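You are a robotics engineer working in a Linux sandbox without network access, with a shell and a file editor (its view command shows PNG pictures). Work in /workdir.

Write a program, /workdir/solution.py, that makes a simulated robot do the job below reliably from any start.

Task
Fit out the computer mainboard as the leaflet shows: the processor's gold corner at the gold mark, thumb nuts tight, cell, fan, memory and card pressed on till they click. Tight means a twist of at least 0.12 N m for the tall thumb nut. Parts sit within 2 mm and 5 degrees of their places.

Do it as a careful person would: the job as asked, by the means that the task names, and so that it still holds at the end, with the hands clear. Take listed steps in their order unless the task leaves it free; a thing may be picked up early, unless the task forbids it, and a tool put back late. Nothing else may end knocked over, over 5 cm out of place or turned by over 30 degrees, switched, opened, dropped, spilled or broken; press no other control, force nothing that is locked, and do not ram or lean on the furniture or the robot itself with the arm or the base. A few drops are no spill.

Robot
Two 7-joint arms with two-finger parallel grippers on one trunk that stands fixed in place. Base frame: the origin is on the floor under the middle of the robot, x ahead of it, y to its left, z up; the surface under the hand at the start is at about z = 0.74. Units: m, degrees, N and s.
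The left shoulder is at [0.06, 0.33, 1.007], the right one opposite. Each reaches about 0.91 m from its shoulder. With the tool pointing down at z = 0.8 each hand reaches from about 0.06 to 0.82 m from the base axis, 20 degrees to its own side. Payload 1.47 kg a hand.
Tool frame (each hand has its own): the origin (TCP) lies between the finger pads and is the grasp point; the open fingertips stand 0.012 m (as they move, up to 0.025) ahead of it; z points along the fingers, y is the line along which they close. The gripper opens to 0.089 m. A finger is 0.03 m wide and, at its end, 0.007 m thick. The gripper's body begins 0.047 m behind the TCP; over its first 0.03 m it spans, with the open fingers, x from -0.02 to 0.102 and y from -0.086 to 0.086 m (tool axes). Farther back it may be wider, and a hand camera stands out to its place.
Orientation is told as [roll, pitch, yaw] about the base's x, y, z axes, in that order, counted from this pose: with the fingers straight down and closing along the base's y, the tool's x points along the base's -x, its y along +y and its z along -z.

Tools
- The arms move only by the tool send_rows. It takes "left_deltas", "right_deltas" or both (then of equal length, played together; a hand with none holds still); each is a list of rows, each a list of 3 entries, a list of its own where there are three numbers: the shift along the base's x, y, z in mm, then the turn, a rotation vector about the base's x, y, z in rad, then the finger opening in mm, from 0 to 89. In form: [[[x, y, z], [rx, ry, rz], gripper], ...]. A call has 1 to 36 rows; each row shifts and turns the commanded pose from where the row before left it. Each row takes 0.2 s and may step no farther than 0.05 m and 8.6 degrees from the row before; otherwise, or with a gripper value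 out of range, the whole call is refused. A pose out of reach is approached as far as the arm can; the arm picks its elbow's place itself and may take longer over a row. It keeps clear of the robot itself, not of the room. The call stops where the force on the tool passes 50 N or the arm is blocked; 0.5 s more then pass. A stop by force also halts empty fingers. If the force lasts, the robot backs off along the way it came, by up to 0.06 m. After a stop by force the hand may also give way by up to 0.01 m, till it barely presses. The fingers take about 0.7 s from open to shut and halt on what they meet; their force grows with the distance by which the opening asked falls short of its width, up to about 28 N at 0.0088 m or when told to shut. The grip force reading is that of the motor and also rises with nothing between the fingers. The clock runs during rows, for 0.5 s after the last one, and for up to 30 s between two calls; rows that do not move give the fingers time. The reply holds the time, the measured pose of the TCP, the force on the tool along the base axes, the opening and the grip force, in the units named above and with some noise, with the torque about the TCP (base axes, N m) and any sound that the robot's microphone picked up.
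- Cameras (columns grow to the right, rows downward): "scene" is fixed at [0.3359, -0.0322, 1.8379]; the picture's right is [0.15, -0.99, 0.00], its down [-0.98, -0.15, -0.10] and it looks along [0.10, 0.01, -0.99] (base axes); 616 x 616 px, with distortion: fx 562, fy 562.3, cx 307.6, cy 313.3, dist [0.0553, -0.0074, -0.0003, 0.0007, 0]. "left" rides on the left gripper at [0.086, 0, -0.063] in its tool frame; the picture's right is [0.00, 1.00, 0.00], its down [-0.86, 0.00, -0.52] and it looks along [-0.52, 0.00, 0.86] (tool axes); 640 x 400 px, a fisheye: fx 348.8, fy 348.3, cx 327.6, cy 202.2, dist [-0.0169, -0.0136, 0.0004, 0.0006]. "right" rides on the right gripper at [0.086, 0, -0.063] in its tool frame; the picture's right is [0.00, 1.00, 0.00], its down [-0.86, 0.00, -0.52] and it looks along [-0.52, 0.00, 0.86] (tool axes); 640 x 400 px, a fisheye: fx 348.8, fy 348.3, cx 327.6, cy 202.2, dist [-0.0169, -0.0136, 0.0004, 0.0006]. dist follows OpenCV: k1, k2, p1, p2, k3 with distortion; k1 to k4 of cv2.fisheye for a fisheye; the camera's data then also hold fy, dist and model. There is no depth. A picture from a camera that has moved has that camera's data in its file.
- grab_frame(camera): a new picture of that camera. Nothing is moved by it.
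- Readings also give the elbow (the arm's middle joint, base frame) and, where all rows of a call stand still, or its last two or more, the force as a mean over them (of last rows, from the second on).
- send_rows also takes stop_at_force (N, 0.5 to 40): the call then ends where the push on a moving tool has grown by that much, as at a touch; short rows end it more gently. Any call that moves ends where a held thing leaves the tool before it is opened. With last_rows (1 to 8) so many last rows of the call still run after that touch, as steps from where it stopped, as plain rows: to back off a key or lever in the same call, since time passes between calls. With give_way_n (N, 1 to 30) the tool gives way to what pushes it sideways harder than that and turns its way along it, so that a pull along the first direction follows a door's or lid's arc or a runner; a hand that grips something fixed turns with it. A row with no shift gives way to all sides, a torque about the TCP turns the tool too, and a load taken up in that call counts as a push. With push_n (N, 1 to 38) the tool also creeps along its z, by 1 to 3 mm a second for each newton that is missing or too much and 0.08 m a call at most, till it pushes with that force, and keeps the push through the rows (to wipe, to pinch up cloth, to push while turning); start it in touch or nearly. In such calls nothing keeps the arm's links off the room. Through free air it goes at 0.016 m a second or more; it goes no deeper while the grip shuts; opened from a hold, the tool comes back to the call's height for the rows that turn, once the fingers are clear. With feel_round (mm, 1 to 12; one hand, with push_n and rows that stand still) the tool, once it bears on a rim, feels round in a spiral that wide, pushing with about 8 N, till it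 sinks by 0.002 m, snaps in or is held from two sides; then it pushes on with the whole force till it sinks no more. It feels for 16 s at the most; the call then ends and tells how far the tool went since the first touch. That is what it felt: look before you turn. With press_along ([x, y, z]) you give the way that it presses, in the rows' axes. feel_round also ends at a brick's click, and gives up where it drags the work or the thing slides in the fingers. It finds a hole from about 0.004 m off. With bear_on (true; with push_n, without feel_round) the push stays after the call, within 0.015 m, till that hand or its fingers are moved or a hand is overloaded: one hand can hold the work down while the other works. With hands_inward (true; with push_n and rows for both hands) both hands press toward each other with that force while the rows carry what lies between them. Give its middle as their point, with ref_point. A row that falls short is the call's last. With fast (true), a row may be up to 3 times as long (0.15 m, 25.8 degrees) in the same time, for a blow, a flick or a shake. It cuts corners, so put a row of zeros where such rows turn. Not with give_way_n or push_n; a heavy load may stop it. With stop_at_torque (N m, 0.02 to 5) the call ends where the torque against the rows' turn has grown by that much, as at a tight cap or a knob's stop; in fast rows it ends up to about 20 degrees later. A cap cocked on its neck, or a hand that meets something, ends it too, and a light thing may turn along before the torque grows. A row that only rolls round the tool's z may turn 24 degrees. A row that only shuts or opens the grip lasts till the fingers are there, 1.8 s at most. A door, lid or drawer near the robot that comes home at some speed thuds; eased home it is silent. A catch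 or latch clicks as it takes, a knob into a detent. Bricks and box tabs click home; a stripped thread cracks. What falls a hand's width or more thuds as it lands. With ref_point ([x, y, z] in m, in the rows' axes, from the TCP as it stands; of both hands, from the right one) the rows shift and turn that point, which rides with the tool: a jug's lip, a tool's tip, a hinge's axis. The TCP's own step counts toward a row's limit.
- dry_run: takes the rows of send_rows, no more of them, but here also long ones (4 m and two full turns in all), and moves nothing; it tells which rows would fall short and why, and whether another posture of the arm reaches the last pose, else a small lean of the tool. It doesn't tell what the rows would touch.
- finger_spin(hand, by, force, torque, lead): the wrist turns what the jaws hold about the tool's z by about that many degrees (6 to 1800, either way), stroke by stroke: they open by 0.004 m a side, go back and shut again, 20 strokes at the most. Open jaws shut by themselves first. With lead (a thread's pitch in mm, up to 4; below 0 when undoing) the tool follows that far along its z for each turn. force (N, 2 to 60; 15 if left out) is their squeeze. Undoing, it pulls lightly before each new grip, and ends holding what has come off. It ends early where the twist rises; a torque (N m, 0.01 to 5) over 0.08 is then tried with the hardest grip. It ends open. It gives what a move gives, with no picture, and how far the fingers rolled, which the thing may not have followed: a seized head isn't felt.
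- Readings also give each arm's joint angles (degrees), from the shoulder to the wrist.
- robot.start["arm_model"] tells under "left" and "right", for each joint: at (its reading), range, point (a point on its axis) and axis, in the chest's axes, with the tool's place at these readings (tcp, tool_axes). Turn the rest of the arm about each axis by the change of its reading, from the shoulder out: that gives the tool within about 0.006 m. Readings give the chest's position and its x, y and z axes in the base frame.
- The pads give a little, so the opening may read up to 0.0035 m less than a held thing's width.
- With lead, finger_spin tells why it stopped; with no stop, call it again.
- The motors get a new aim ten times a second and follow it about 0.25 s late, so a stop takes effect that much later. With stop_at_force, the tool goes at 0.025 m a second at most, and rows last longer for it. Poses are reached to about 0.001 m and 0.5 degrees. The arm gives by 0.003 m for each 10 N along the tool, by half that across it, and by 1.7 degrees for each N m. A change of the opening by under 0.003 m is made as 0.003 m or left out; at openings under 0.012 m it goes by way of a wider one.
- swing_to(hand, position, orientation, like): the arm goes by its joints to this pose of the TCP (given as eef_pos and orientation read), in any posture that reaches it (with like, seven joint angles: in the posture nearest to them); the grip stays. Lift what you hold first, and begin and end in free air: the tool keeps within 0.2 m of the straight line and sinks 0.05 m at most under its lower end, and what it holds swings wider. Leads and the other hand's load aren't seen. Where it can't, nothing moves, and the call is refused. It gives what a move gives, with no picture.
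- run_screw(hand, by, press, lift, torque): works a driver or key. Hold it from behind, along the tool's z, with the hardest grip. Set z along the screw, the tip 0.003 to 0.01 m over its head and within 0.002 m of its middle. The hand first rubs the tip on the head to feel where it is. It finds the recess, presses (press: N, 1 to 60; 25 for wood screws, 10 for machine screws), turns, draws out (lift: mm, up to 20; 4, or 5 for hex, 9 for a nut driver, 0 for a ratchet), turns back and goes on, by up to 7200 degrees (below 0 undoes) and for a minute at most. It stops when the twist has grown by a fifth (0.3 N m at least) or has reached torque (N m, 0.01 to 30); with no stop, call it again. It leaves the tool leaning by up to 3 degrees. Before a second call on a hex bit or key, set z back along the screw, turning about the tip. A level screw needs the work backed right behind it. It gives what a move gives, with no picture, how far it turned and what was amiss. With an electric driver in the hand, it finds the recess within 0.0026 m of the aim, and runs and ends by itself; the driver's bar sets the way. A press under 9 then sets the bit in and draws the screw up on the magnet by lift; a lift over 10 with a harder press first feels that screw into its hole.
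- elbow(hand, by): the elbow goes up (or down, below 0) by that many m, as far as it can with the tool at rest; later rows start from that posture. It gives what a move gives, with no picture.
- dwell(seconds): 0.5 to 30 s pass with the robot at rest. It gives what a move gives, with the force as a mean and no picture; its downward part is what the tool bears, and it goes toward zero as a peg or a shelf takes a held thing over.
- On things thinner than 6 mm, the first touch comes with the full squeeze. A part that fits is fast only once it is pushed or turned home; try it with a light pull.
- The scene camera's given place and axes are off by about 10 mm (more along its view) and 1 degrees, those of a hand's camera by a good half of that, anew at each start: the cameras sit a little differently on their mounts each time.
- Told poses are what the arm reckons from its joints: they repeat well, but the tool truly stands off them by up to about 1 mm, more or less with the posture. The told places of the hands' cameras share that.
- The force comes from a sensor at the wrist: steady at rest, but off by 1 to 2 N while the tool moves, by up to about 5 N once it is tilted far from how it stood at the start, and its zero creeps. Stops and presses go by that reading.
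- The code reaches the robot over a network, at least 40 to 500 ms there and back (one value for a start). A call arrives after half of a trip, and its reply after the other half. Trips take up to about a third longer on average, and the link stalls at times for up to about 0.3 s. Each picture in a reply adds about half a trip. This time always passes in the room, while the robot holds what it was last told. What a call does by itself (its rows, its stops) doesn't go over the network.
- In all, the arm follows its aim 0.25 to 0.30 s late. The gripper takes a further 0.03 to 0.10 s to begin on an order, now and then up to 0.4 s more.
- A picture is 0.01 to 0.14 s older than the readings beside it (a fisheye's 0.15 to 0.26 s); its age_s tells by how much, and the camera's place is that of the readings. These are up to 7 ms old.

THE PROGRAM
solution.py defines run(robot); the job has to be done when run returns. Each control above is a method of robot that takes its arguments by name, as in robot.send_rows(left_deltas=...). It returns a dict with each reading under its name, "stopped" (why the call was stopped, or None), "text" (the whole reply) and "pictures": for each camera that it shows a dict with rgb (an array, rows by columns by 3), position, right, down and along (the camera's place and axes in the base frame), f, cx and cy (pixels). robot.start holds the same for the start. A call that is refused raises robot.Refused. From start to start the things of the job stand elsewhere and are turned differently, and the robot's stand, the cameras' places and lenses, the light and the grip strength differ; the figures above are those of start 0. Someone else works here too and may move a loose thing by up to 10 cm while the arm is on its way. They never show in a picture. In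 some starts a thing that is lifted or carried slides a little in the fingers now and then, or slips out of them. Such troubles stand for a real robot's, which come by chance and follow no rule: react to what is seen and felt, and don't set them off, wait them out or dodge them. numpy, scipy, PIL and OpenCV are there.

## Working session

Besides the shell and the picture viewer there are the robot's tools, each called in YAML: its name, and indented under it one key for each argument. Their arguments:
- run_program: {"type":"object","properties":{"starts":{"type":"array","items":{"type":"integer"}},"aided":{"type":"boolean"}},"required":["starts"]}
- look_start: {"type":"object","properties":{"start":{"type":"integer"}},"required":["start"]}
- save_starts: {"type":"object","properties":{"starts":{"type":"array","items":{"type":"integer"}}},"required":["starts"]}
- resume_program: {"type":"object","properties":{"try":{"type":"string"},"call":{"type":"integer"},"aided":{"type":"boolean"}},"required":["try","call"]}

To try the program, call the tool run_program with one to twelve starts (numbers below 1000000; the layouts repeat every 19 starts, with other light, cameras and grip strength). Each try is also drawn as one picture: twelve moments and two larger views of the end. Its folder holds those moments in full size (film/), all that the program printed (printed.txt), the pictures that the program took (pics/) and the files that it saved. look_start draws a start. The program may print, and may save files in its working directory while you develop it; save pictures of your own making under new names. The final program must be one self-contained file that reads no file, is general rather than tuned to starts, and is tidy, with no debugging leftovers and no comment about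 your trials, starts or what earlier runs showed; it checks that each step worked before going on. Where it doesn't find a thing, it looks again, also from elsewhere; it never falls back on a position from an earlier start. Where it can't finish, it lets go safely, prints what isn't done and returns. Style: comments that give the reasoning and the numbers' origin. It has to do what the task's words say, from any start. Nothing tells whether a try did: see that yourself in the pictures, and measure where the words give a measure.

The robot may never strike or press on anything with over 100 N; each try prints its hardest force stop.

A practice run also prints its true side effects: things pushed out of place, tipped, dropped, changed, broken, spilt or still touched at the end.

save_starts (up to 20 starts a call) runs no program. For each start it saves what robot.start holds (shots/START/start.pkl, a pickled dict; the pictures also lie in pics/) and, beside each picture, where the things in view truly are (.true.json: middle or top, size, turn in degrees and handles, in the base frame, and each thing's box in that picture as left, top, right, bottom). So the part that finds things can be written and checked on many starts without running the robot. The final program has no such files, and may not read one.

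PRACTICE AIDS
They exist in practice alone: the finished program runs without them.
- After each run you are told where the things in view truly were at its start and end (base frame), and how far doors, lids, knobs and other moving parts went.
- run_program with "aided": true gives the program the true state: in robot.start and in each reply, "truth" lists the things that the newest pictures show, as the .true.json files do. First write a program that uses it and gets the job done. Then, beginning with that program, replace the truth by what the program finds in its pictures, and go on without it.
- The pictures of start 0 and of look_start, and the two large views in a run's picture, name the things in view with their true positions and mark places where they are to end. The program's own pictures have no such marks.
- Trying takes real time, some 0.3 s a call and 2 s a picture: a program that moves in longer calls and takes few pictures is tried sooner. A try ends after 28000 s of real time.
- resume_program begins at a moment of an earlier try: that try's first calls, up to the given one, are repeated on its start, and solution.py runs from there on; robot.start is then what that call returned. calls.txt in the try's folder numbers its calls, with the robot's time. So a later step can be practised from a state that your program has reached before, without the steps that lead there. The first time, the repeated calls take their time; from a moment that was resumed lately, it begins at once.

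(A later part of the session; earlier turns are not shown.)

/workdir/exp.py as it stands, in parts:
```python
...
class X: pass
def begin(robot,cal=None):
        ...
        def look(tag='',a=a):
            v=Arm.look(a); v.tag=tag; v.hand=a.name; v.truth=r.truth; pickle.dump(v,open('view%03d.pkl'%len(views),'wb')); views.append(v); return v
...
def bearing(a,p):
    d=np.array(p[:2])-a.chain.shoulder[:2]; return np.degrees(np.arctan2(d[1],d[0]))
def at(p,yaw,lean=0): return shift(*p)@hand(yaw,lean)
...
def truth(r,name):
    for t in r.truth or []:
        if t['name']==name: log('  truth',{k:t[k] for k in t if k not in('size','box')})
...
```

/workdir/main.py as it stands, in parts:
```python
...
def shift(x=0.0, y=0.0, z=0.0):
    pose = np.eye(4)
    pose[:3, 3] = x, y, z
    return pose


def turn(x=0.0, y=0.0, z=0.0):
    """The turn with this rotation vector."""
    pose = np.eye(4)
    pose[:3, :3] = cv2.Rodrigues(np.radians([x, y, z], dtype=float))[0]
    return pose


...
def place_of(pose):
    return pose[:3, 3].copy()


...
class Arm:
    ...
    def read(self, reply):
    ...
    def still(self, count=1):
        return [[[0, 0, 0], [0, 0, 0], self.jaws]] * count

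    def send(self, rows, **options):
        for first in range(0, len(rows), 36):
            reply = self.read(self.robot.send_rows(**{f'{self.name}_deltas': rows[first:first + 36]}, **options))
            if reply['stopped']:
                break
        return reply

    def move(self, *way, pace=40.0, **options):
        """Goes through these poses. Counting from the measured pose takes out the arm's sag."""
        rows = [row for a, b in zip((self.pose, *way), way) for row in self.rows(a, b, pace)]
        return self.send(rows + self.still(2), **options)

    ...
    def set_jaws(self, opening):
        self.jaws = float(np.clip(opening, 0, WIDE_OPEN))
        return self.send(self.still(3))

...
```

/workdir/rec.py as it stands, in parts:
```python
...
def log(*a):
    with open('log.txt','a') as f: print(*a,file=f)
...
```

```bash
cd /workdir; cat dev.py rec.py exp.py lg t9.py; cat solution.py
```

```text
import glob,pickle,sys,copy,time
src=''.join(open(f).read() for f in sorted(glob.glob('/workdir/src/*.py')))
open('/workdir/main.py','w').write(src)
sys.path.insert(0,'/workdir')
from main import *
import main
from PIL import Image
np.set_printoptions(precision=2,suppress=True,linewidth=170)
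def save(path,im): Image.fromarray(np.ascontiguousarray(np.clip(im,0,255).astype(np.uint8))).save(path)
def tile(ims,cols):
    h=max(i.shape[0] for i in ims); w=max(i.shape[1] for i in ims)
    W=np.zeros((h*((len(ims)+cols-1)//cols),w*cols,3),np.uint8)
    for j,i in enumerate(ims):
        if i.ndim==2: i=np.dstack([i]*3)
        W[(j//cols)*h:(j//cols)*h+i.shape[0],(j%cols)*w:(j%cols)*w+i.shape[1]]=np.clip(i,0,255)
    return W
def draw(view,items,scale=2,crop=None,size=None,label=''):
    """items: (shape,pose) in base frame; green=match, red=miss"""
    pts=[];res=[]
    for shape,pose in items:
        pieces,px,nr=view.outline(shape,inv(view.pose)@pose,fingers=not hasattr(shape,'is_gripper'))
        if not len(pieces): continue
        off,st=view.edges_near(pieces,px,nr,2); ok=np.clip(st/CLEAR_EDGE-0.5,0,1)*np.clip(2-1.4*np.abs(off),0,1)>0.5
        res.append((px,nr,ok)); pts.append(px)
    x0,y0,x1,y1=0,0,640,400
    if crop is not None and pts:
        P=np.vstack(pts); c=(P.min(0)+P.max(0))/2; h=max((P.max(0)-P.min(0)).max()/2+crop,20)
        x0,y0,x1,y1=int(c[0]-h),int(c[1]-h),int(c[0]-h)+int(2*h),int(c[1]-h)+int(2*h)
    if size: scale=size/(x1-x0)
    M=np.array([[scale,0,-x0*scale],[0,scale,-y0*scale]],float)
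    im=cv2.warpAffine(view.raw,M,(int((x1-x0)*scale),int((y1-y0)*scale)),flags=cv2.INTER_CUBIC)
    for px,nr,ok in res:
        for p,n,o in zip(px,nr,ok):
            q=(p-[x0,y0])*scale; t=n[::-1]*[1,-1]*1.5
            cv2.line(im,tuple(np.int32((q-t)*16)),tuple(np.int32((q+t)*16)),(0,255,0) if o else (255,0,255),1,cv2.LINE_AA,4)
    cv2.putText(im,label,(3,14),0,0.45,(255,255,0))
    return im
from scipy.optimize import least_squares
def fitdims(make,p0,vp,reaches=(4,3,2,2),sig=2.0,fixed=()):
    """make(p)->Shape with constant piece count; vp: list of (view, pose)"""
    p=np.array(p0,float); p0=p.copy(); n0=len(make(p).pieces)
    for reach in reaches:
        S=make(p); base=S.pieces[:,0].copy(); J=[]
        for i in range(len(p)):
            for e in (0.01,-0.01):
                q=p.copy(); q[i]+=e; T=make(q)
                if len(T.pieces)==len(base): break
            J.append((T.pieces[:,0]-base)/e)
        J=np.array(J); key={tuple(pc.ravel()):i for i,pc in enumerate(S.pieces)}
        F=[]
        for v,pose in vp:
            rel=inv(v.pose)@pose; pc,px,nr=v.outline(S,rel,fingers=not hasattr(S,'is_gripper'))
            if not len(pc): continue
            off,st=v.edges_near(pc,px,nr,reach); ok=st>CLEAR_EDGE; idx=np.array([key[tuple(a.ravel())] for a in pc])[ok]
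            F.append((v,rel,idx,(px+off[:,None]*nr)[ok],nr[ok]))
        def f(d):
            P=base+np.einsum('i,inj->nj',d,J)
            return np.concatenate([np.sum((v.pixels(apply(rel,P[idx]))-e)*nr,1) for v,rel,idx,e,nr in F]+[(p+d-p0)/np.where(np.isin(np.arange(len(p)),fixed),0.001,sig)*0.3])
        r=least_squares(f,np.zeros(len(p)),loss='cauchy',f_scale=0.4); p=p+r.x
    return p,np.median(np.abs(r.fun)),len(r.fun)
def ortho(view,pose,x0,x1,y0,y1,res=0.25,grid=10,label=''):
    """plane z=0 of pose; x right, y up"""
    u,w=np.meshgrid(np.arange(x0,x1,res),np.arange(y1,y0,-res))
    P=apply(inv(view.pose)@pose,np.stack([u,w,0*u],-1)); px=view.pixels(P).astype(np.float32)
    im=cv2.remap(view.raw,px[...,0],px[...,1],cv2.INTER_CUBIC)
    if grid:
        for x in np.arange(np.ceil(x0/grid)*grid,x1,grid):
            for y in np.arange(np.ceil(y0/grid)*grid,y1,grid):
                c=(int(round((x-x0)/res)),int(round((y1-y)/res))); cv2.drawMarker(im,c,(255,0,255) if x and y else (0,255,255),cv2.MARKER_CROSS,4)
    cv2.putText(im,label,(3,14),0,0.45,(255,255,0))
    return im
def sweep(views,pose,x,y,r,z0,z1,dz=0.2):
    best=[]
    for z in np.arange(z0,z1,dz):
        ps=[ortho(v,pose@shift(z=z),x-r,x+r,y-r,y+r,0.3,0).astype(float) for v in views]
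        ps=[p-p.mean((0,1)) for p in ps]; ps=np.array([p.ravel()/norm(p) for p in ps]); n=len(ps)
        best.append((round(((ps@ps.T).sum()-n)/(n*n-n),2),round(z,1)))
    m=max(b[0] for b in best)
    return m,round(np.mean([b[1] for b in best if b[0]==m]),1)
import pickle,numpy as np,time
def log(*a):
    with open('log.txt','a') as f: print(*a,file=f)
class Rec:
    """logs the calls of a development run"""
    def __init__(s,robot):
        s.r=robot; s.Refused=robot.Refused; s.start=dict(robot.start); s.n=0; s.pics=0; s.truth=robot.start.get('truth')
        if 'arm_model' not in s.start:
            st=pickle.load(open('/workdir/shots/0/start.pkl','rb')); s.start['arm_model']=st['arm_model']; log('no arm model')
    def __getattr__(s,k):
        f=getattr(s.r,k)
        def call(**kw):
            s.n+=1; t=time.time()
            try: r=f(**kw)
            except s.Refused as e: log('#%d'%s.n,k,'REFUSED',e); raise
            if r.get('truth'): s.truth=r['truth']
            if k=='grab_frame': log('#%d'%s.n,'pic',kw['camera']); return r
            n=kw.get('hand') or ('left' if 'left_deltas' in kw else 'right'); rows=kw.get(n+'_deltas')
            arg={a:b for a,b in kw.items() if 'deltas' not in a and a not in('hand','position','orientation','like')}
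            what='%d rows %s %.0fdeg g%.1f'%(len(rows),np.round(np.sum([x[0] for x in rows],0),1),np.degrees(np.linalg.norm(np.sum([x[1] for x in rows],0))),rows[-1][2]) if rows else ''
            extra=[l for l in r['text'].split('\n') if l and not l.startswith(('left_','right_','chest','clock','stops so','left joints','right joints'))]
            extra=[l.replace('the force on the tool changed by as much as was asked','FORCE').split('; the commanded pose')[0] for l in extra]
            if n+'_eef_pos' in r:
                log('#%d t=%.0f'%(s.n,r['clock']),n[0].upper(),k[:5],what,arg or '','->',np.round(np.array(r[n+'_eef_pos'])*1000,1).tolist(),r[n+'_orientation'],'F',r[n+'_ft_force'],'T',r[n+'_wrist_torque'],'o%.1f'%(r[n+'_opening']*1000),r[n+'_finger_force'],'q',np.round(r[n+'_joint angles']).astype(int).tolist(),extra or '','(%.1fs)'%(time.time()-t))
            else: log('#%d'%s.n,k,extra)
            return r
        return call
from dev import *
from rec import *
import os
class X: pass
def begin(robot,cal=None):
    r=Rec(robot); L,R=Arm(r,'left'),Arm(r,'right')
    views=[]
    for a in (L,R):
        if cal: a.camera.mount=pickle.load(open(cal,'rb'))[a.name][0]
        def look(tag='',a=a):
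            v=Arm.look(a); v.tag=tag; v.hand=a.name; v.truth=r.truth; pickle.dump(v,open('view%03d.pkl'%len(views),'wb')); views.append(v); return v
        a.look=look
    return r,L,R,views
def load(run):
    d=glob.glob('/workdir/runs/%03d_*'%run)[0]
    return [pickle.load(open(f,'rb')) for f in sorted(glob.glob(d+'/view*.pkl'))]
def bearing(a,p):
    d=np.array(p[:2])-a.chain.shoulder[:2]; return np.degrees(np.arctan2(d[1],d[0]))
def at(p,yaw,lean=0): return shift(*p)@hand(yaw,lean)
def orbit(a,p,yaws,h=60,tag='',lean=0):
    b=bearing(a,p)
    for i,y in enumerate(yaws):
        T=at([p[0],p[1],p[2]+h],b+y,lean)
        if i==0: a.swing(T); a.move(T)
        else: a.move(T)
        a.look(tag)
SH={'processor':processor_shape(),'coin cell':cell_shape(),'nylon spacer':spacer_shape(),'finned heat sink':sink_shape(),'square fan':fan_shape(),'tall thumb nut':nut_shape(),'memory stick':stick_shape(),'network card':card_shape()}
def ps(p): return '%s yaw %.1f tilt %.1f'%(place_of(p).round(1),yaw_of(p),tilt_of(p))
def travel(a,T,z=900):
    "up, swing, down"
    if a.pose[2,3]<z-15: a.move(shift(z=z-a.pose[2,3])@a.pose)
    a.swing(shift(z=max(0,z-T[2,3]))@T); a.move(T)
def fit(a,shape,pose,spread,tag='',reaches=(14,8,5,3,2)):
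    v=a.look(tag); p,s=refine(shape,[v],pose,spread,reaches); log('  fit',tag,ps(p),'share %.2f'%s,'moved',(place_of(p)-place_of(pose)).round(1)); return p,v
def board(a,B,tag='board'): return fit(a,BOARD,B,[5,5,.3,0.02,0.02,3],tag)
def truth(r,name):
    for t in r.truth or []:
        if t['name']==name: log('  truth',{k:t[k] for k in t if k not in('size','box')})
def grasp(p,yaw,width,lean=0,depth=0):
    "fingertips reach depth beyond p"
    return shift(*p)@hand(yaw,lean)@shift(z=depth-tip_z(width))
def inhand(a,shape,H,v,spread=(1.5,.2,.5,.5,2,.5)):
    x,c=adjust([(v,shape,lambda x:inv(v.camera.mount)@shift(*place_of(H))@step(x)@shift(*-place_of(H))@H)],spread,(6,4,3,2))
    log('  in hand',x.round(2),c); return shift(*place_of(H))@step(x)@shift(*-place_of(H))@H
def find_nut(v,c):
    best=max((refine(SH['tall thumb nut'],[v],shift(*c)@turn(z=d)@turn(y=83.6)@shift(z=-22.5),[4,4,1,3,3,15],(14,8,5,3,2))[::-1] for d in range(0,360,20)),key=lambda a:a[0])
    log('  nut',ps(best[1]),'share %.2f'%best[0]); return best[1]
def nut_dir(N): return np.degrees(np.arctan2(N[1,2],N[0,2]))
#!/bin/bash
# lg run [from] [to]
f=$(ls -d /workdir/runs/$(printf %03d $1)_*)/log.txt
grep -v '^#[0-9]* pic' $f | sed -e 's/send_ //; s/ rows / /; s/, /,/g; s/([0-9.]*s)$//; s/ t=[0-9]*//; s/stop_at_force/F/; s/ 0deg//' | sed -e "${NOQ:-s/ q \[[^]]*\]//}" | cut -c1-${W:-260} | sed -n "${2:-1},${3:-\$}p"
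from exp import *
import sys
V=load(int(sys.argv[1])); print([v.tag for v in V]); a=int(sys.argv[2]) if len(sys.argv)>2 else 0;  b=int(sys.argv[3]) if len(sys.argv)>3 else 999
save('v/a.png',tile([cv2.resize(v.raw,None,fx=.8,fy=.8) for v in V[a:b]],3))
import sys; sys.path.insert(0,'/workdir')
from exp import *
def run(robot):
    r,L,R,V=begin(robot,'/workdir/cal0.pkl')
    B=shift(629.2,20.9,756.8)@turn(z=-88.2)
    S=SH['nylon spacer']
    for p,stud in zip(([311,301,740.4],),STUDS[2:]):
        P=shift(*p); L.jaws=24; G=grasp(apply(P,[0,0,5]),0,12); travel(L,shift(z=25)@G,880)
        P,v=fit(L,S,P,[3,3,.3,0,0,0],'spacer'); G=grasp(apply(P,[0,0,5]),0,12)
        L.move(G); L.set_jaws(6); H=inv(L.pose)@P; H[1,3]=0
        L.move(shift(z=90)@L.pose); goal=shift(*stud,0)@turn(z=90)
        L.move(shift(z=60)@B@goal@inv(H),shift(z=32)@B@goal@inv(H))
        B,v=board(L,B); H=inhand(L,S,H,v,(1.5,.2,.5,0,0,0))
        T=B@goal@inv(H); L.move(shift(z=28)@T); L.move(shift(z=4)@T,pace=2,stop_at_force=5); log('  spacer at',ps(inv(B)@L.pose@H))
        L.set_jaws(18); L.move(shift(z=90)@L.pose)
    # nut pick first, so that the left arm is out of the way
    L.jaws=26; travel(L,at([700,417,800],90))
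    N=find_nut(L.look('nut'),[711,417,747]); 
    S=SH['finned heat sink']; R.jaws=70
    P=shift(524,-182,740.6)@turn(z=176); travel(R,grasp(apply(P,[0,0,60]),86,54))
    R.look(); t=[t for t in r.truth if t['name']=='finned heat sink'][0]; P=shift(t['centre'][0]*1000,t['centre'][1]*1000,740.6)@turn(z=t['yaw'])
    R.move(grasp(apply(P,[0,0,50]),yaw_of(P)-90,54))
    P,v=fit(R,S,P,[3,3,.3,0,0,3],'sink'); G=grasp(apply(P,[0,0,16]),yaw_of(P)-90,54)
    R.move(G); R.set_jaws(40); H=inv(R.pose)@P; H[1,3]=0
    R.move(shift(z=70)@R.pose); goal=shift(*SOCKET,7.4)@turn(z=180)
    travel(R,shift(z=20)@B@goal@inv(H),860)
    B,v=board(R,B); H=inhand(R,S,H,v)
    T=B@goal@inv(H); R.move(shift(z=16)@T); log('  sink at',ps(inv(B)@R.pose@H)); R.look('over'); R.move(shift(z=-1)@T,pace=1,stop_at_force=8); log('  sink at',ps(inv(B)@R.pose@H))
    R.set_jaws(66); R.move(shift(z=50)@R.pose); B,v=board(R,B); p,s=refine(S,[v],B@goal,[1,1,1,1,1,2]); log('  sink is',ps(inv(B)@p),s); truth(r,'finned heat sink')
    R.jaws=30; travel(R,at([450,-200,950],0))
    # nut
    S=SH['tall thumb nut']; N=find_nut(L.look('nut'),[711,417,747])
    d=nut_dir(N); cam=d if abs(wrapped(d-90))<90 else d+180
    G=grasp(apply(N,[0,0,10]),cam,10,depth=3.8); L.move(shift(z=20)@G); L.move(G,stop_at_force=4); L.set_jaws(0); H=inv(L.pose)@N
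    L.move(shift(z=60)@L.pose); v=L.look('held'); H=inhand(L,S,H,v,(1.5,1,.5,.5,2,1))
    log('head side',H[0,2])
    giver=shift(450,20,900)@(hand(90,-45) if H[0,2]<0 else hand(-90,45))
    travel(L,giver,900); N=L.pose@H
    T=N@shift(z=33+tip_z(18))@FINGERS_DOWN; opts=[T@turn(z=a) for a in range(0,360,5)]; T=max(opts,key=lambda t:t[0,0]); log(R.chain.solve(T))
    R.swing(T@shift(z=-70)); R.move(T@shift(z=-22)); N2,v=fit(R,S,N,[2,2,2,1,1,1],'hand-over',(8,5,3,2)); L.look('giver')
    T=shift(*(apply(N2,[0,0,39])-apply(N,[0,0,39])))@T; R.move(T,stop_at_force=5); R.set_jaws(8); L.set_jaws(24); H=inv(R.pose)@N2
    L.move(L.pose@shift(z=-40)); v=R.look('taken'); H=inhand(R,S,H,v,(1.5,1,.5,1,2,0)); log(ps(H))
    L.swing(at([450,300,950],0))
    goal=shift(*STUDS[2],13.7); T=shift(*apply(B@goal,[0,0,0]))@turn(z=30); 
    Hn=H@turn(z=-yaw_of(hand(0)@H)); T=T@inv(Hn)
    travel(R,shift(z=22)@T,900); B,v=board(R,B); Hn=inhand(R,S,Hn,v,(1.5,1,.5,1,2,0))
    T=shift(*apply(B@goal,[0,0,0]))@turn(z=30)@inv(Hn); R.move(shift(z=15)@T); log('  nut at',ps(inv(B)@R.pose@Hn),STUDS[2]); R.move(shift(z=-1)@T,pace=.7,stop_at_force=4); log('  nut at',ps(inv(B)@R.pose@Hn))
    R.look('set'); truth(r,'tall thumb nut')
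```

```bash
cd /workdir; cat > solution.py <<'EOF'
import sys; sys.path.insert(0,'/workdir')
from exp import *
def run(robot):
    r,L,R,V=begin(robot,'/workdir/cal0.pkl')
    B=shift(629.2,20.9,756.8)@turn(z=-88.2)
    R.jaws=8
    R.look('before')
    for k in range(5):
        rep=R.read(r.finger_spin(hand='right',by=360,force=15,torque=0.2,lead=1.0)); log(rep['text']); log(rep['stopped'])
        R.look('spin'); truth(r,'tall thumb nut')
        log([t for t in r.truth if 'nut' in t['name']])
        if rep['stopped']: break
EOF
tail -3 runs/009_start0/calls.txt
```

```text
226 410.8 s send_rows
227 415.0 s send_rows
228 415.4 s grab_frame
```

resume_program:
  try: "009_start0"
  call: 227
  aided: true

```text
start 0: the program ran to its end; ended at 558 s after 11 calls; force stops 0; side effects: none; picture: runs/010_start0/film.png
truly, at the start (base frame, m): computer mainboard middle [0.629, 0.021, 0.761], turned -88.0 degrees; processor middle [0.56, 0.205, 0.753], turned -90.0 degrees; finned heat sink middle [0.524, -0.182, 0.759], turned 176.0 degrees; nylon spacer middle [0.718, 0.228, 0.75], turned -31.0 degrees; nylon spacer middle [0.618, 0.328, 0.75], turned 126.0 degrees; nylon spacer middle [0.388, 0.355, 0.746], turned 30.0 degrees; nylon spacer middle [0.423, 0.043, 0.746], turned 33.0 degrees; coin cell middle [0.56, 0.29, 0.753], turned -90.0 degrees; tall thumb nut middle [0.711, 0.417, 0.747], turned -5.0 degrees; tall thumb nut middle [0.666, 0.306, 0.752], turned -138.0 degrees; tall thumb nut middle [0.664, 0.257, 0.752], turned -75.0 degrees; tall thumb nut middle [0.77, 0.211, 0.747], turned -8.0 degrees; square fan middle [0.394, -0.282, 0.747], turned 132.0 degrees; memory stick middle [0.679, -0.189, 0.761], turned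 -83.0 degrees; memory stick middle [0.684, -0.231, 0.761], turned -83.0 degrees; network card middle [0.636, -0.314, 0.752], turned -105.0 degrees
truly, at the end (base frame, m): computer mainboard middle [0.629, 0.021, 0.761], turned -88.0 degrees; processor middle [0.661, 0.04, 0.762], turned -88.0 degrees; finned heat sink middle [0.661, 0.04, 0.783], turned 92.0 degrees; nylon spacer middle [0.7, 0.004, 0.762], turned -25.0 degrees; nylon spacer middle [0.697, 0.079, 0.762], turned 107.0 degrees; nylon spacer middle [0.622, 0.076, 0.762], turned 30.0 degrees; coin cell middle [0.586, 0.077, 0.759], turned -88.0 degrees; tall thumb nut middle [0.625, 0.001, 0.794], turned 135.0 degrees; tall thumb nut middle [0.664, 0.308, 0.751], turned 157.0 degrees; tall thumb nut middle [0.666, 0.257, 0.751], turned -10.0 degrees; tall thumb nut middle [0.77, 0.211, 0.747], turned -8.0 degrees; square fan middle [0.394, -0.282, 0.747], turned 132.0 degrees; memory stick middle [0.679, -0.189, 0.761], turned -83.0 degrees; memory stick middle [0.684, -0.231, 0.761], turned -83.0 degrees; network card middle [0.636, -0.314, 0.752], turned -105.0 degrees; mainboard leaflet middle [0.895, 0.027, 0.873], turned -90.0 degrees
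```

```bash
cd /workdir; cat runs/010_start0/log.txt | cut -c1-900; cat runs/010_start0/printed.txt | head; python t9.py 10
```

```text
#1 pic right
#2 t=444 R finge  {'by': 360, 'force': 15, 'torque': 0.2, 'lead': 1.0} -> [624.1, 1.7, 832.5] [0.8, -0.4, -150.0] F [0.4, 0.3, -0.7] T [-0.04, 0.07, -0.01] o26.4 0.1 q [28, 45, 4, 74, -4, 61, 3] ['fingers rolled: 360.0', 'strokes: 4'] (68.4s)
clock: 443.8
left_eef_pos: [0.4503, 0.2999, 0.95]
left_orientation: [-0.1, 0.2, 179.8]
left_ft_force: [-0.3, -0.2, 0.1]
left_mean force: [-0.38, -0.13, 0.0]
left_wrist_torque: [0.04, -0.05, 0.0]
left_opening: 0.024
left_finger_force: 0.0
left_joint angles: [2.0, -13.9, 2.3, 134.5, 0.6, 59.3, 3.8]
left_elbow: [0.0399, 0.329, 1.3039]
right_eef_pos: [0.6241, 0.0017, 0.8325]
right_orientation: [0.8, -0.4, -150.0]
right_ft_force: [0.4, 0.3, -0.7]
right_mean force: [0.41, 0.06, -0.49]
right_wrist_torque: [-0.04, 0.07, -0.01]
right_opening: 0.0264
right_finger_force: 0.1
right_joint angles: [27.9, 44.6, 4.1, 74.5, -4.2, 61.3, 2.9]
right_elbow: [0.2731, -0.2129, 1.1789]
chest position: [0.0002, 0.0001, 1.0071]
chest axes: [[1.0, 0.0, 0.0], [0.0, 1.0, 0.0], [0.0, 0.0, 1.0]]
fingers rolled: 360.0
strokes: 4
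None
#3 pic right
  truth {'name': 'tall thumb nut', 'centre': [0.625, 0.001, 0.797], 'yaw': 136.0, 'tilt': 0, 'foot_top_z': [0.774, 0.819]}
  truth {'name': 'tall thumb nut', 'centre': [0.664, 0.308, 0.751], 'yaw': 157.0, 'tilt': 83, 'foot_top_z': [0.738, 0.765]}
  truth {'name': 'tall thumb nut', 'centre': [0.666, 0.257, 0.751], 'yaw': -10.0, 'tilt': 83, 'foot_top_z': [0.738, 0.765]}
  truth {'name': 'tall thumb nut', 'centre': [0.77, 0.211, 0.747], 'yaw': -8.0, 'tilt': 83, 'foot_top_z': [0.734, 0.761]}
[{'name': 'tall thumb nut', 'centre': [0.625, 0.001, 0.797], 'size': [0.018, 0.018, 0.045], 'yaw': 136.0, 'tilt': 0, 'foot_top_z': [0.774, 0.819]}, {'name': 'tall thumb nut', 'centre': [0.664, 0.308, 0.751], 'size': [0.018, 0.018, 0.045], 'yaw': 157.0, 'tilt': 83, 'foot_top_z': [0.738, 0.765]}, {'name': 'tall thumb nut', 'centre': [0.666, 0.257, 0.751], 'size': [0.018, 0.018, 0.045], 'yaw': -10.0, 'tilt': 83, 'foot_top_z': [0.738, 0.765]}, {'name': 'tall thumb nut', 'centre': [0.77, 0.211, 0.747], 'size': [0.018, 0.018, 0.045], 'yaw': -8.0, 'tilt': 83, 'foot_top_z': [0.734, 0.761]}]
#4 t=472 R finge  {'by': 360, 'force': 15, 'torque': 0.2, 'lead': 1.0} -> [624.2, 1.7, 831.3] [0.8, -0.4, -150.1] F [0.4, 0.1, -0.9] T [-0.01, 0.07, -0.01] o26.4 0.1 q [26, 45, 6, 74, -6, 62, 4] ['fingers rolled: 360.0', 'strokes: 4'] (61.5s)
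clock: 471.9
left_eef_pos: [0.4503, 0.2999, 0.95]
left_orientation: [-0.1, 0.2, 179.8]
left_ft_force: [-0.4, -0.1, 0.1]
left_mean force: [-0.35, -0.15, 0.01]
left_wrist_torque: [0.02, -0.05, 0.0]
left_opening: 0.024
left_finger_force: 0.0
left_joint angles: [2.0, -13.9, 2.3, 134.5, 0.6, 59.3, 3.8]
left_elbow: [0.0399, 0.329, 1.3039]
right_eef_pos: [0.6242, 0.0017, 0.8313]
right_orientation: [0.8, -0.4, -150.1]
right_ft_force: [0.4, 0.1, -0.9]
right_mean force: [0.38, 0.12, -0.82]
right_wrist_torque: [-0.01, 0.07, -0.01]
right_opening: 0.0264
right_finger_force: 0.1
right_joint angles: [26.3, 44.9, 6.4, 74.4, -6.0, 61.5, 3.9]
right_elbow: [0.2758, -0.2171, 1.1781]
chest position: [0.0002, 0.0001, 1.0071]
chest axes: [[1.0, 0.0, 0.0], [0.0, 1.0, 0.0], [0.0, 0.0, 1.0]]
fingers rolled: 360.0
strokes: 4
None
#5 pic right
  truth {'name': 'tall thumb nut', 'centre': [0.625, 0.001, 0.796], 'yaw': 136.0, 'tilt': 0, 'foot_top_z': [0.774, 0.819]}
  truth {'name': 'tall thumb nut', 'centre': [0.664, 0.308, 0.751], 'yaw': 157.0, 'tilt': 83, 'foot_top_z': [0.738, 0.765]}
  truth {'name': 'tall thumb nut', 'centre': [0.666, 0.257, 0.751], 'yaw': -10.0, 'tilt': 83, 'foot_top_z': [0.738, 0.765]}
  truth {'name': 'tall thumb nut', 'centre': [0.77, 0.211, 0.747], 'yaw': -8.0, 'tilt': 83, 'foot_top_z': [0.734, 0.761]}
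[{'name': 'tall thumb nut', 'centre': [0.625, 0.001, 0.796], 'size': [0.018, 0.018, 0.045], 'yaw': 136.0, 'tilt': 0, 'foot_top_z': [0.774, 0.819]}, {'name': 'tall thumb nut', 'centre': [0.664, 0.308, 0.751], 'size': [0.018, 0.018, 0.045], 'yaw': 157.0, 'tilt': 83, 'foot_top_z': [0.738, 0.765]}, {'name': 'tall thumb nut', 'centre': [0.666, 0.257, 0.751], 'size': [0.018, 0.018, 0.045], 'yaw': -10.0, 'tilt': 83, 'foot_top_z': [0.738, 0.765]}, {'name': 'tall thumb nut', 'centre': [0.77, 0.211, 0.747], 'size': [0.018, 0.018, 0.045], 'yaw': -8.0, 'tilt': 83, 'foot_top_z': [0.734, 0.761]}]
#6 t=501 R finge  {'by': 360, 'force': 15, 'torque': 0.2, 'lead': 1.0} -> [624.3, 1.5, 829.9] [1.3, -0.8, -150.5] F [0.4, 0.1, -0.6] T [-0.02, 0.06, 0.0] o26.4 0.0 q [26, 45, 7, 74, -7, 62, 5] ['fingers rolled: 360.0', 'strokes: 4'] (59.2s)
clock: 500.6
left_eef_pos: [0.4503, 0.2999, 0.95]
left_orientation: [-0.1, 0.2, 179.8]
left_ft_force: [-0.2, 0.0, 0.2]
left_mean force: [-0.34, -0.08, 0.03]
left_wrist_torque: [0.02, -0.03, 0.01]
left_opening: 0.024
left_finger_force: 0.2
left_joint angles: [2.0, -13.9, 2.3, 134.5, 0.6, 59.3, 3.8]
left_elbow: [0.0399, 0.329, 1.3039]
right_eef_pos: [0.6243, 0.0015, 0.8299]
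right_orientation: [1.3, -0.8, -150.5]
right_ft_force: [0.4, 0.1, -0.6]
right_mean force: [0.34, 0.19, -0.73]
right_wrist_torque: [-0.02, 0.06, 0.0]
right_opening: 0.0264
right_finger_force: 0.0
right_joint angles: [25.9, 45.4, 7.4, 73.8, -7.3, 62.0, 5.1]
right_elbow: [0.2781, -0.2167, 1.1759]
chest position: [0.0002, 0.0001, 1.0071]
chest axes: [[1.0, 0.0, 0.0], [0.0, 1.0, 0.0], [0.0, 0.0, 1.0]]
fingers rolled: 360.0
strokes: 4
None
#7 pic right
  truth {'name': 'tall thumb nut', 'centre': [0.625, 0.001, 0.795], 'yaw': 135.0, 'tilt': 0, 'foot_top_z': [0.773, 0.818]}
  truth {'name': 'tall thumb nut', 'centre': [0.664, 0.308, 0.751], 'yaw': 157.0, 'tilt': 83, 'foot_top_z': [0.738, 0.765]}
  truth {'name': 'tall thumb nut', 'centre': [0.666, 0.257, 0.751], 'yaw': -10.0, 'tilt': 83, 'foot_top_z': [0.738, 0.765]}
  truth {'name': 'tall thumb nut', 'centre': [0.77, 0.211, 0.747], 'yaw': -8.0, 'tilt': 83, 'foot_top_z': [0.734, 0.761]}
[{'name': 'tall thumb nut', 'centre': [0.625, 0.001, 0.795], 'size': [0.018, 0.018, 0.045], 'yaw': 135.0, 'tilt': 0, 'foot_top_z': [0.773, 0.818]}, {'name': 'tall thumb nut', 'centre': [0.664, 0.308, 0.751], 'size': [0.018, 0.018, 0.045], 'yaw': 157.0, 'tilt': 83, 'foot_top_z': [0.738, 0.765]}, {'name': 'tall thumb nut', 'centre': [0.666, 0.257, 0.751], 'size': [0.018, 0.018, 0.045], 'yaw': -10.0, 'tilt': 83, 'foot_top_z': [0.738, 0.765]}, {'name': 'tall thumb nut', 'centre': [0.77, 0.211, 0.747], 'size': [0.018, 0.018, 0.045], 'yaw': -8.0, 'tilt': 83, 'foot_top_z': [0.734, 0.761]}]
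#8 t=529 R finge  {'by': 360, 'force': 15, 'torque': 0.2, 'lead': 1.0} -> [624.3, 2.0, 829.8] [1.6, -0.7, -150.2] F [0.5, 0.0, -0.7] T [-0.01, 0.08, -0.01] o26.4 0.0 q [26, 45, 8, 74, -8, 62, 5] ['fingers rolled: 360.0', 'strokes: 4'] (62.3s)
clock: 529.2
left_eef_pos: [0.4503, 0.2999, 0.95]
left_orientation: [-0.1, 0.2, 179.8]
left_ft_force: [-0.2, -0.1, -0.1]
left_mean force: [-0.34, -0.14, -0.04]
left_wrist_torque: [0.03, -0.02, 0.0]
left_opening: 0.024
left_finger_force: 0.0
left_joint angles: [2.0, -13.9, 2.3, 134.5, 0.6, 59.3, 3.8]
left_elbow: [0.0399, 0.329, 1.3039]
right_eef_pos: [0.6243, 0.002, 0.8298]
right_orientation: [1.6, -0.7, -150.2]
right_ft_force: [0.5, 0.0, -0.7]
right_mean force: [0.31, -0.09, -0.54]
right_wrist_torque: [-0.01, 0.08, -0.01]
right_opening: 0.0264
right_finger_force: 0.0
right_joint angles: [25.6, 45.4, 7.9, 73.9, -8.2, 62.0, 5.3]
right_elbow: [0.2781, -0.2167, 1.1759]
chest position: [0.0002, 0.0001, 1.0071]
chest axes: [[1.0, 0.0, 0.0], [0.0, 1.0, 0.0], [0.0, 0.0, 1.0]]
fingers rolled: 360.0
strokes: 4
None
#9 pic right
  truth {'name': 'tall thumb nut', 'centre': [0.625, 0.001, 0.794], 'yaw': 135.0, 'tilt': 0, 'foot_top_z': [0.772, 0.817]}
  truth {'name': 'tall thumb nut', 'centre': [0.664, 0.308, 0.751], 'yaw': 157.0, 'tilt': 83, 'foot_top_z': [0.738, 0.765]}
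  truth {'name': 'tall thumb nut', 'centre': [0.666, 0.257, 0.751], 'yaw': -10.0, 'tilt': 83, 'foot_top_z': [0.738, 0.765]}
  truth {'name': 'tall thumb nut', 'centre': [0.77, 0.211, 0.747], 'yaw': -8.0, 'tilt': 83, 'foot_top_z': [0.734, 0.761]}
[{'name': 'tall thumb nut', 'centre': [0.625, 0.001, 0.794], 'size': [0.018, 0.018, 0.045], 'yaw': 135.0, 'tilt': 0, 'foot_top_z': [0.772, 0.817]}, {'name': 'tall thumb nut', 'centre': [0.664, 0.308, 0.751], 'size': [0.018, 0.018, 0.045], 'yaw': 157.0, 'tilt': 83, 'foot_top_z': [0.738, 0.765]}, {'name': 'tall thumb nut', 'centre': [0.666, 0.257, 0.751], 'size': [0.018, 0.018, 0.045], 'yaw': -10.0, 'tilt': 83, 'foot_top_z': [0.738, 0.765]}, {'name': 'tall thumb nut', 'centre': [0.77, 0.211, 0.747], 'size': [0.018, 0.018, 0.045], 'yaw': -8.0, 'tilt': 83, 'foot_top_z': [0.734, 0.761]}]
#10 t=558 R finge  {'by': 360, 'force': 15, 'torque': 0.2, 'lead': 1.0} -> [623.9, 2.1, 828.8] [2.6, -0.5, -150.1] F [0.1, -0.1, -0.7] T [0.0, 0.02, -0.01] o26.4 0.1 q [26, 45, 8, 74, -9, 62, 6] ['fingers rolled: 360.0', 'strokes: 4'] (56.5s)
clock: 557.6
left_eef_pos: [0.4503, 0.2999, 0.95]
left_orientation: [-0.1, 0.2, 179.8]
left_ft_force: [-0.3, -0.1, -0.1]
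left_mean force: [-0.38, -0.06, -0.05]
left_wrist_torque: [0.03, -0.04, 0.0]
left_opening: 0.024
left_finger_force: 0.0
left_joint angles: [2.0, -13.9, 2.3, 134.5, 0.6, 59.3, 3.8]
left_elbow: [0.0399, 0.329, 1.3039]
right_eef_pos: [0.6239, 0.0021, 0.8288]
right_orientation: [2.6, -0.5, -150.1]
right_ft_force: [0.1, -0.1, -0.7]
right_mean force: [0.22, -0.12, -0.8]
right_wrist_torque: [0.0, 0.02, -0.01]
right_opening: 0.0264
right_finger_force: 0.1
right_joint angles: [26.0, 45.3, 7.8, 74.2, -9.2, 61.7, 6.1]
right_elbow: [0.2769, -0.216, 1.176]
chest position: [0.0002, 0.0001, 1.0071]
chest axes: [[1.0, 0.0, 0.0], [0.0, 1.0, 0.0], [0.0, 0.0, 1.0]]
fingers rolled: 360.0
strokes: 4
None
#11 pic right
  truth {'name': 'tall thumb nut', 'centre': [0.625, 0.001, 0.794], 'yaw': 135.0, 'tilt': 0, 'foot_top_z': [0.771, 0.816]}
  truth {'name': 'tall thumb nut', 'centre': [0.664, 0.308, 0.751], 'yaw': 157.0, 'tilt': 83, 'foot_top_z': [0.738, 0.765]}
  truth {'name': 'tall thumb nut', 'centre': [0.666, 0.257, 0.751], 'yaw': -10.0, 'tilt': 83, 'foot_top_z': [0.738, 0.765]}
  truth {'name': 'tall thumb nut', 'centre': [0.77, 0.211, 0.747], 'yaw': -8.0, 'tilt': 83, 'foot_top_z': [0.734, 0.761]}
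[{'name': 'tall thumb nut', 'centre': [0.625, 0.001, 0.794], 'size': [0.018, 0.018, 0.045], 'yaw': 135.0, 'tilt': 0, 'foot_top_z': [0.771, 0.816]}, {'name': 'tall thumb nut', 'centre': [0.664, 0.308, 0.751], 'size': [0.018, 0.018, 0.045], 'yaw': 157.0, 'tilt': 83, 'foot_top_z': [0.738, 0.765]}, {'name': 'tall thumb nut', 'centre': [0.666, 0.257, 0.751], 'size': [0.018, 0.018, 0.045], 'yaw': -10.0, 'tilt': 83, 'foot_top_z': [0.738, 0.765]}, {'name': 'tall thumb nut', 'centre': [0.77, 0.211, 0.747], 'size': [0.018, 0.018, 0.045], 'yaw': -8.0, 'tilt': 83, 'foot_top_z': [0.734, 0.761]}]
['before', 'spin', 'spin', 'spin', 'spin', 'spin']
```

View /workdir/v/a.png

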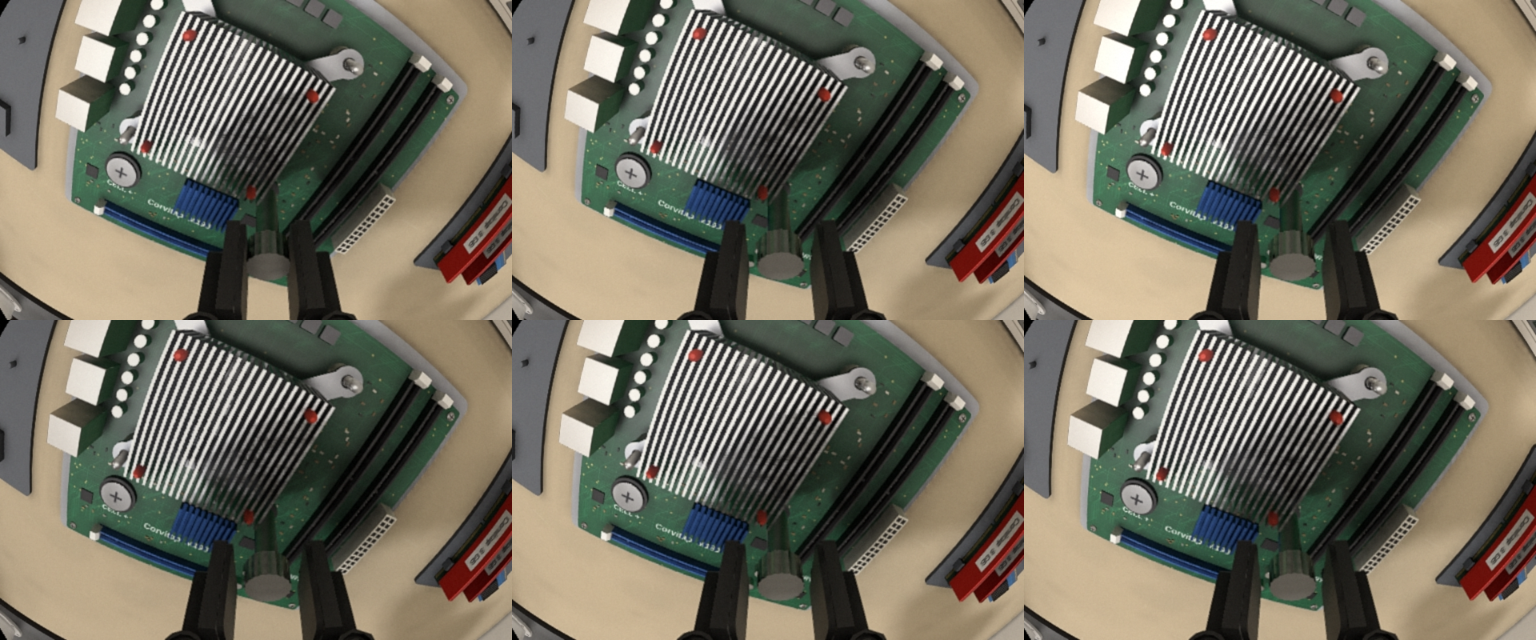

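```bash
cd /workdir; cat > solution.py <<'EOF'
import sys; sys.path.insert(0,'/workdir')
from exp import *
def run(robot):
    r,L,R,V=begin(robot,'/workdir/cal0.pkl')
    B=shift(629.2,20.9,756.8)@turn(z=-88.2)
    R.set_jaws(26)
    p=place_of(R.pose); p[2]+=3; log(R.chain.range)
    b=bearing(R,p); half=108
    R.move(at(p,b+half))
    z=p[2]
    for k in range(14):
        def roll(a,dz): return [[[0,0,dz/9],[0,0,np.radians(a)/9],R.jaws]]*9
        R.jaws=8; R.send(R.still(1))
        rep=R.send(roll(-2*half,-0.8*2*half/360)+R.still(1),stop_at_torque=0.1)
        if rep['stopped']: log(rep['text']); break
        R.jaws=26; z-=0.8*2*half/360
        R.send(R.still(1)+roll(2*half,0)+R.still(1))
        if k%3==0:
            R.look('spin'); log([t for t in r.truth if 'nut' in t['name']][0]); R.move(at([p[0],p[1],z],b+half))
    r.dwell(seconds=1)
    R.look('spin'); log([t for t in r.truth if 'nut' in t['name']][0])
EOF
```

```text
(no output)
```

resume_program:
  try: "009_start0"
  call: 227
  aided: true

```text
start 0: the program ran to its end; ended at 514 s after 44 calls; force stops 0; side effects: mb nut0 is still touched; picture: runs/011_start0/film.png
truly, at the start (base frame, m): computer mainboard middle [0.629, 0.021, 0.761], turned -88.0 degrees; processor middle [0.56, 0.205, 0.753], turned -90.0 degrees; finned heat sink middle [0.524, -0.182, 0.759], turned 176.0 degrees; nylon spacer middle [0.718, 0.228, 0.75], turned -31.0 degrees; nylon spacer middle [0.618, 0.328, 0.75], turned 126.0 degrees; nylon spacer middle [0.388, 0.355, 0.746], turned 30.0 degrees; nylon spacer middle [0.423, 0.043, 0.746], turned 33.0 degrees; coin cell middle [0.56, 0.29, 0.753], turned -90.0 degrees; tall thumb nut middle [0.711, 0.417, 0.747], turned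 -5.0 degrees; tall thumb nut middle [0.666, 0.306, 0.752], turned -138.0 degrees; tall thumb nut middle [0.664, 0.257, 0.752], turned -75.0 degrees; tall thumb nut middle [0.77, 0.211, 0.747], turned -8.0 degrees; square fan middle [0.394, -0.282, 0.747], turned 132.0 degrees; memory stick middle [0.679, -0.189, 0.761], turned -83.0 degrees; memory stick middle [0.684, -0.231, 0.761], turned -83.0 degrees; network card middle [0.636, -0.314, 0.752], turned -105.0 degrees
truly, at the end (base frame, m): computer mainboard middle [0.63, 0.021, 0.761], turned -88.0 degrees; processor middle [0.661, 0.04, 0.762], turned -88.0 degrees; finned heat sink middle [0.661, 0.04, 0.783], turned 92.0 degrees; nylon spacer middle [0.697, 0.079, 0.762], turned 107.0 degrees; nylon spacer middle [0.624, 0.001, 0.762], turned 22.0 degrees; nylon spacer middle [0.622, 0.076, 0.762], turned 30.0 degrees; coin cell middle [0.586, 0.077, 0.759], turned -88.0 degrees; tall thumb nut middle [0.625, 0.001, 0.793], turned 133.0 degrees; tall thumb nut middle [0.664, 0.308, 0.751], turned 157.0 degrees; tall thumb nut middle [0.666, 0.257, 0.751], turned -10.0 degrees; tall thumb nut middle [0.77, 0.211, 0.747], turned -8.0 degrees; square fan middle [0.394, -0.282, 0.747], turned 132.0 degrees; memory stick middle [0.679, -0.189, 0.761], turned -83.0 degrees; memory stick middle [0.684, -0.231, 0.761], turned -83.0 degrees; network card middle [0.636, -0.314, 0.752], turned -105.0 degrees; mainboard leaflet middle [0.895, 0.027, 0.873], turned -90.0 degrees
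```

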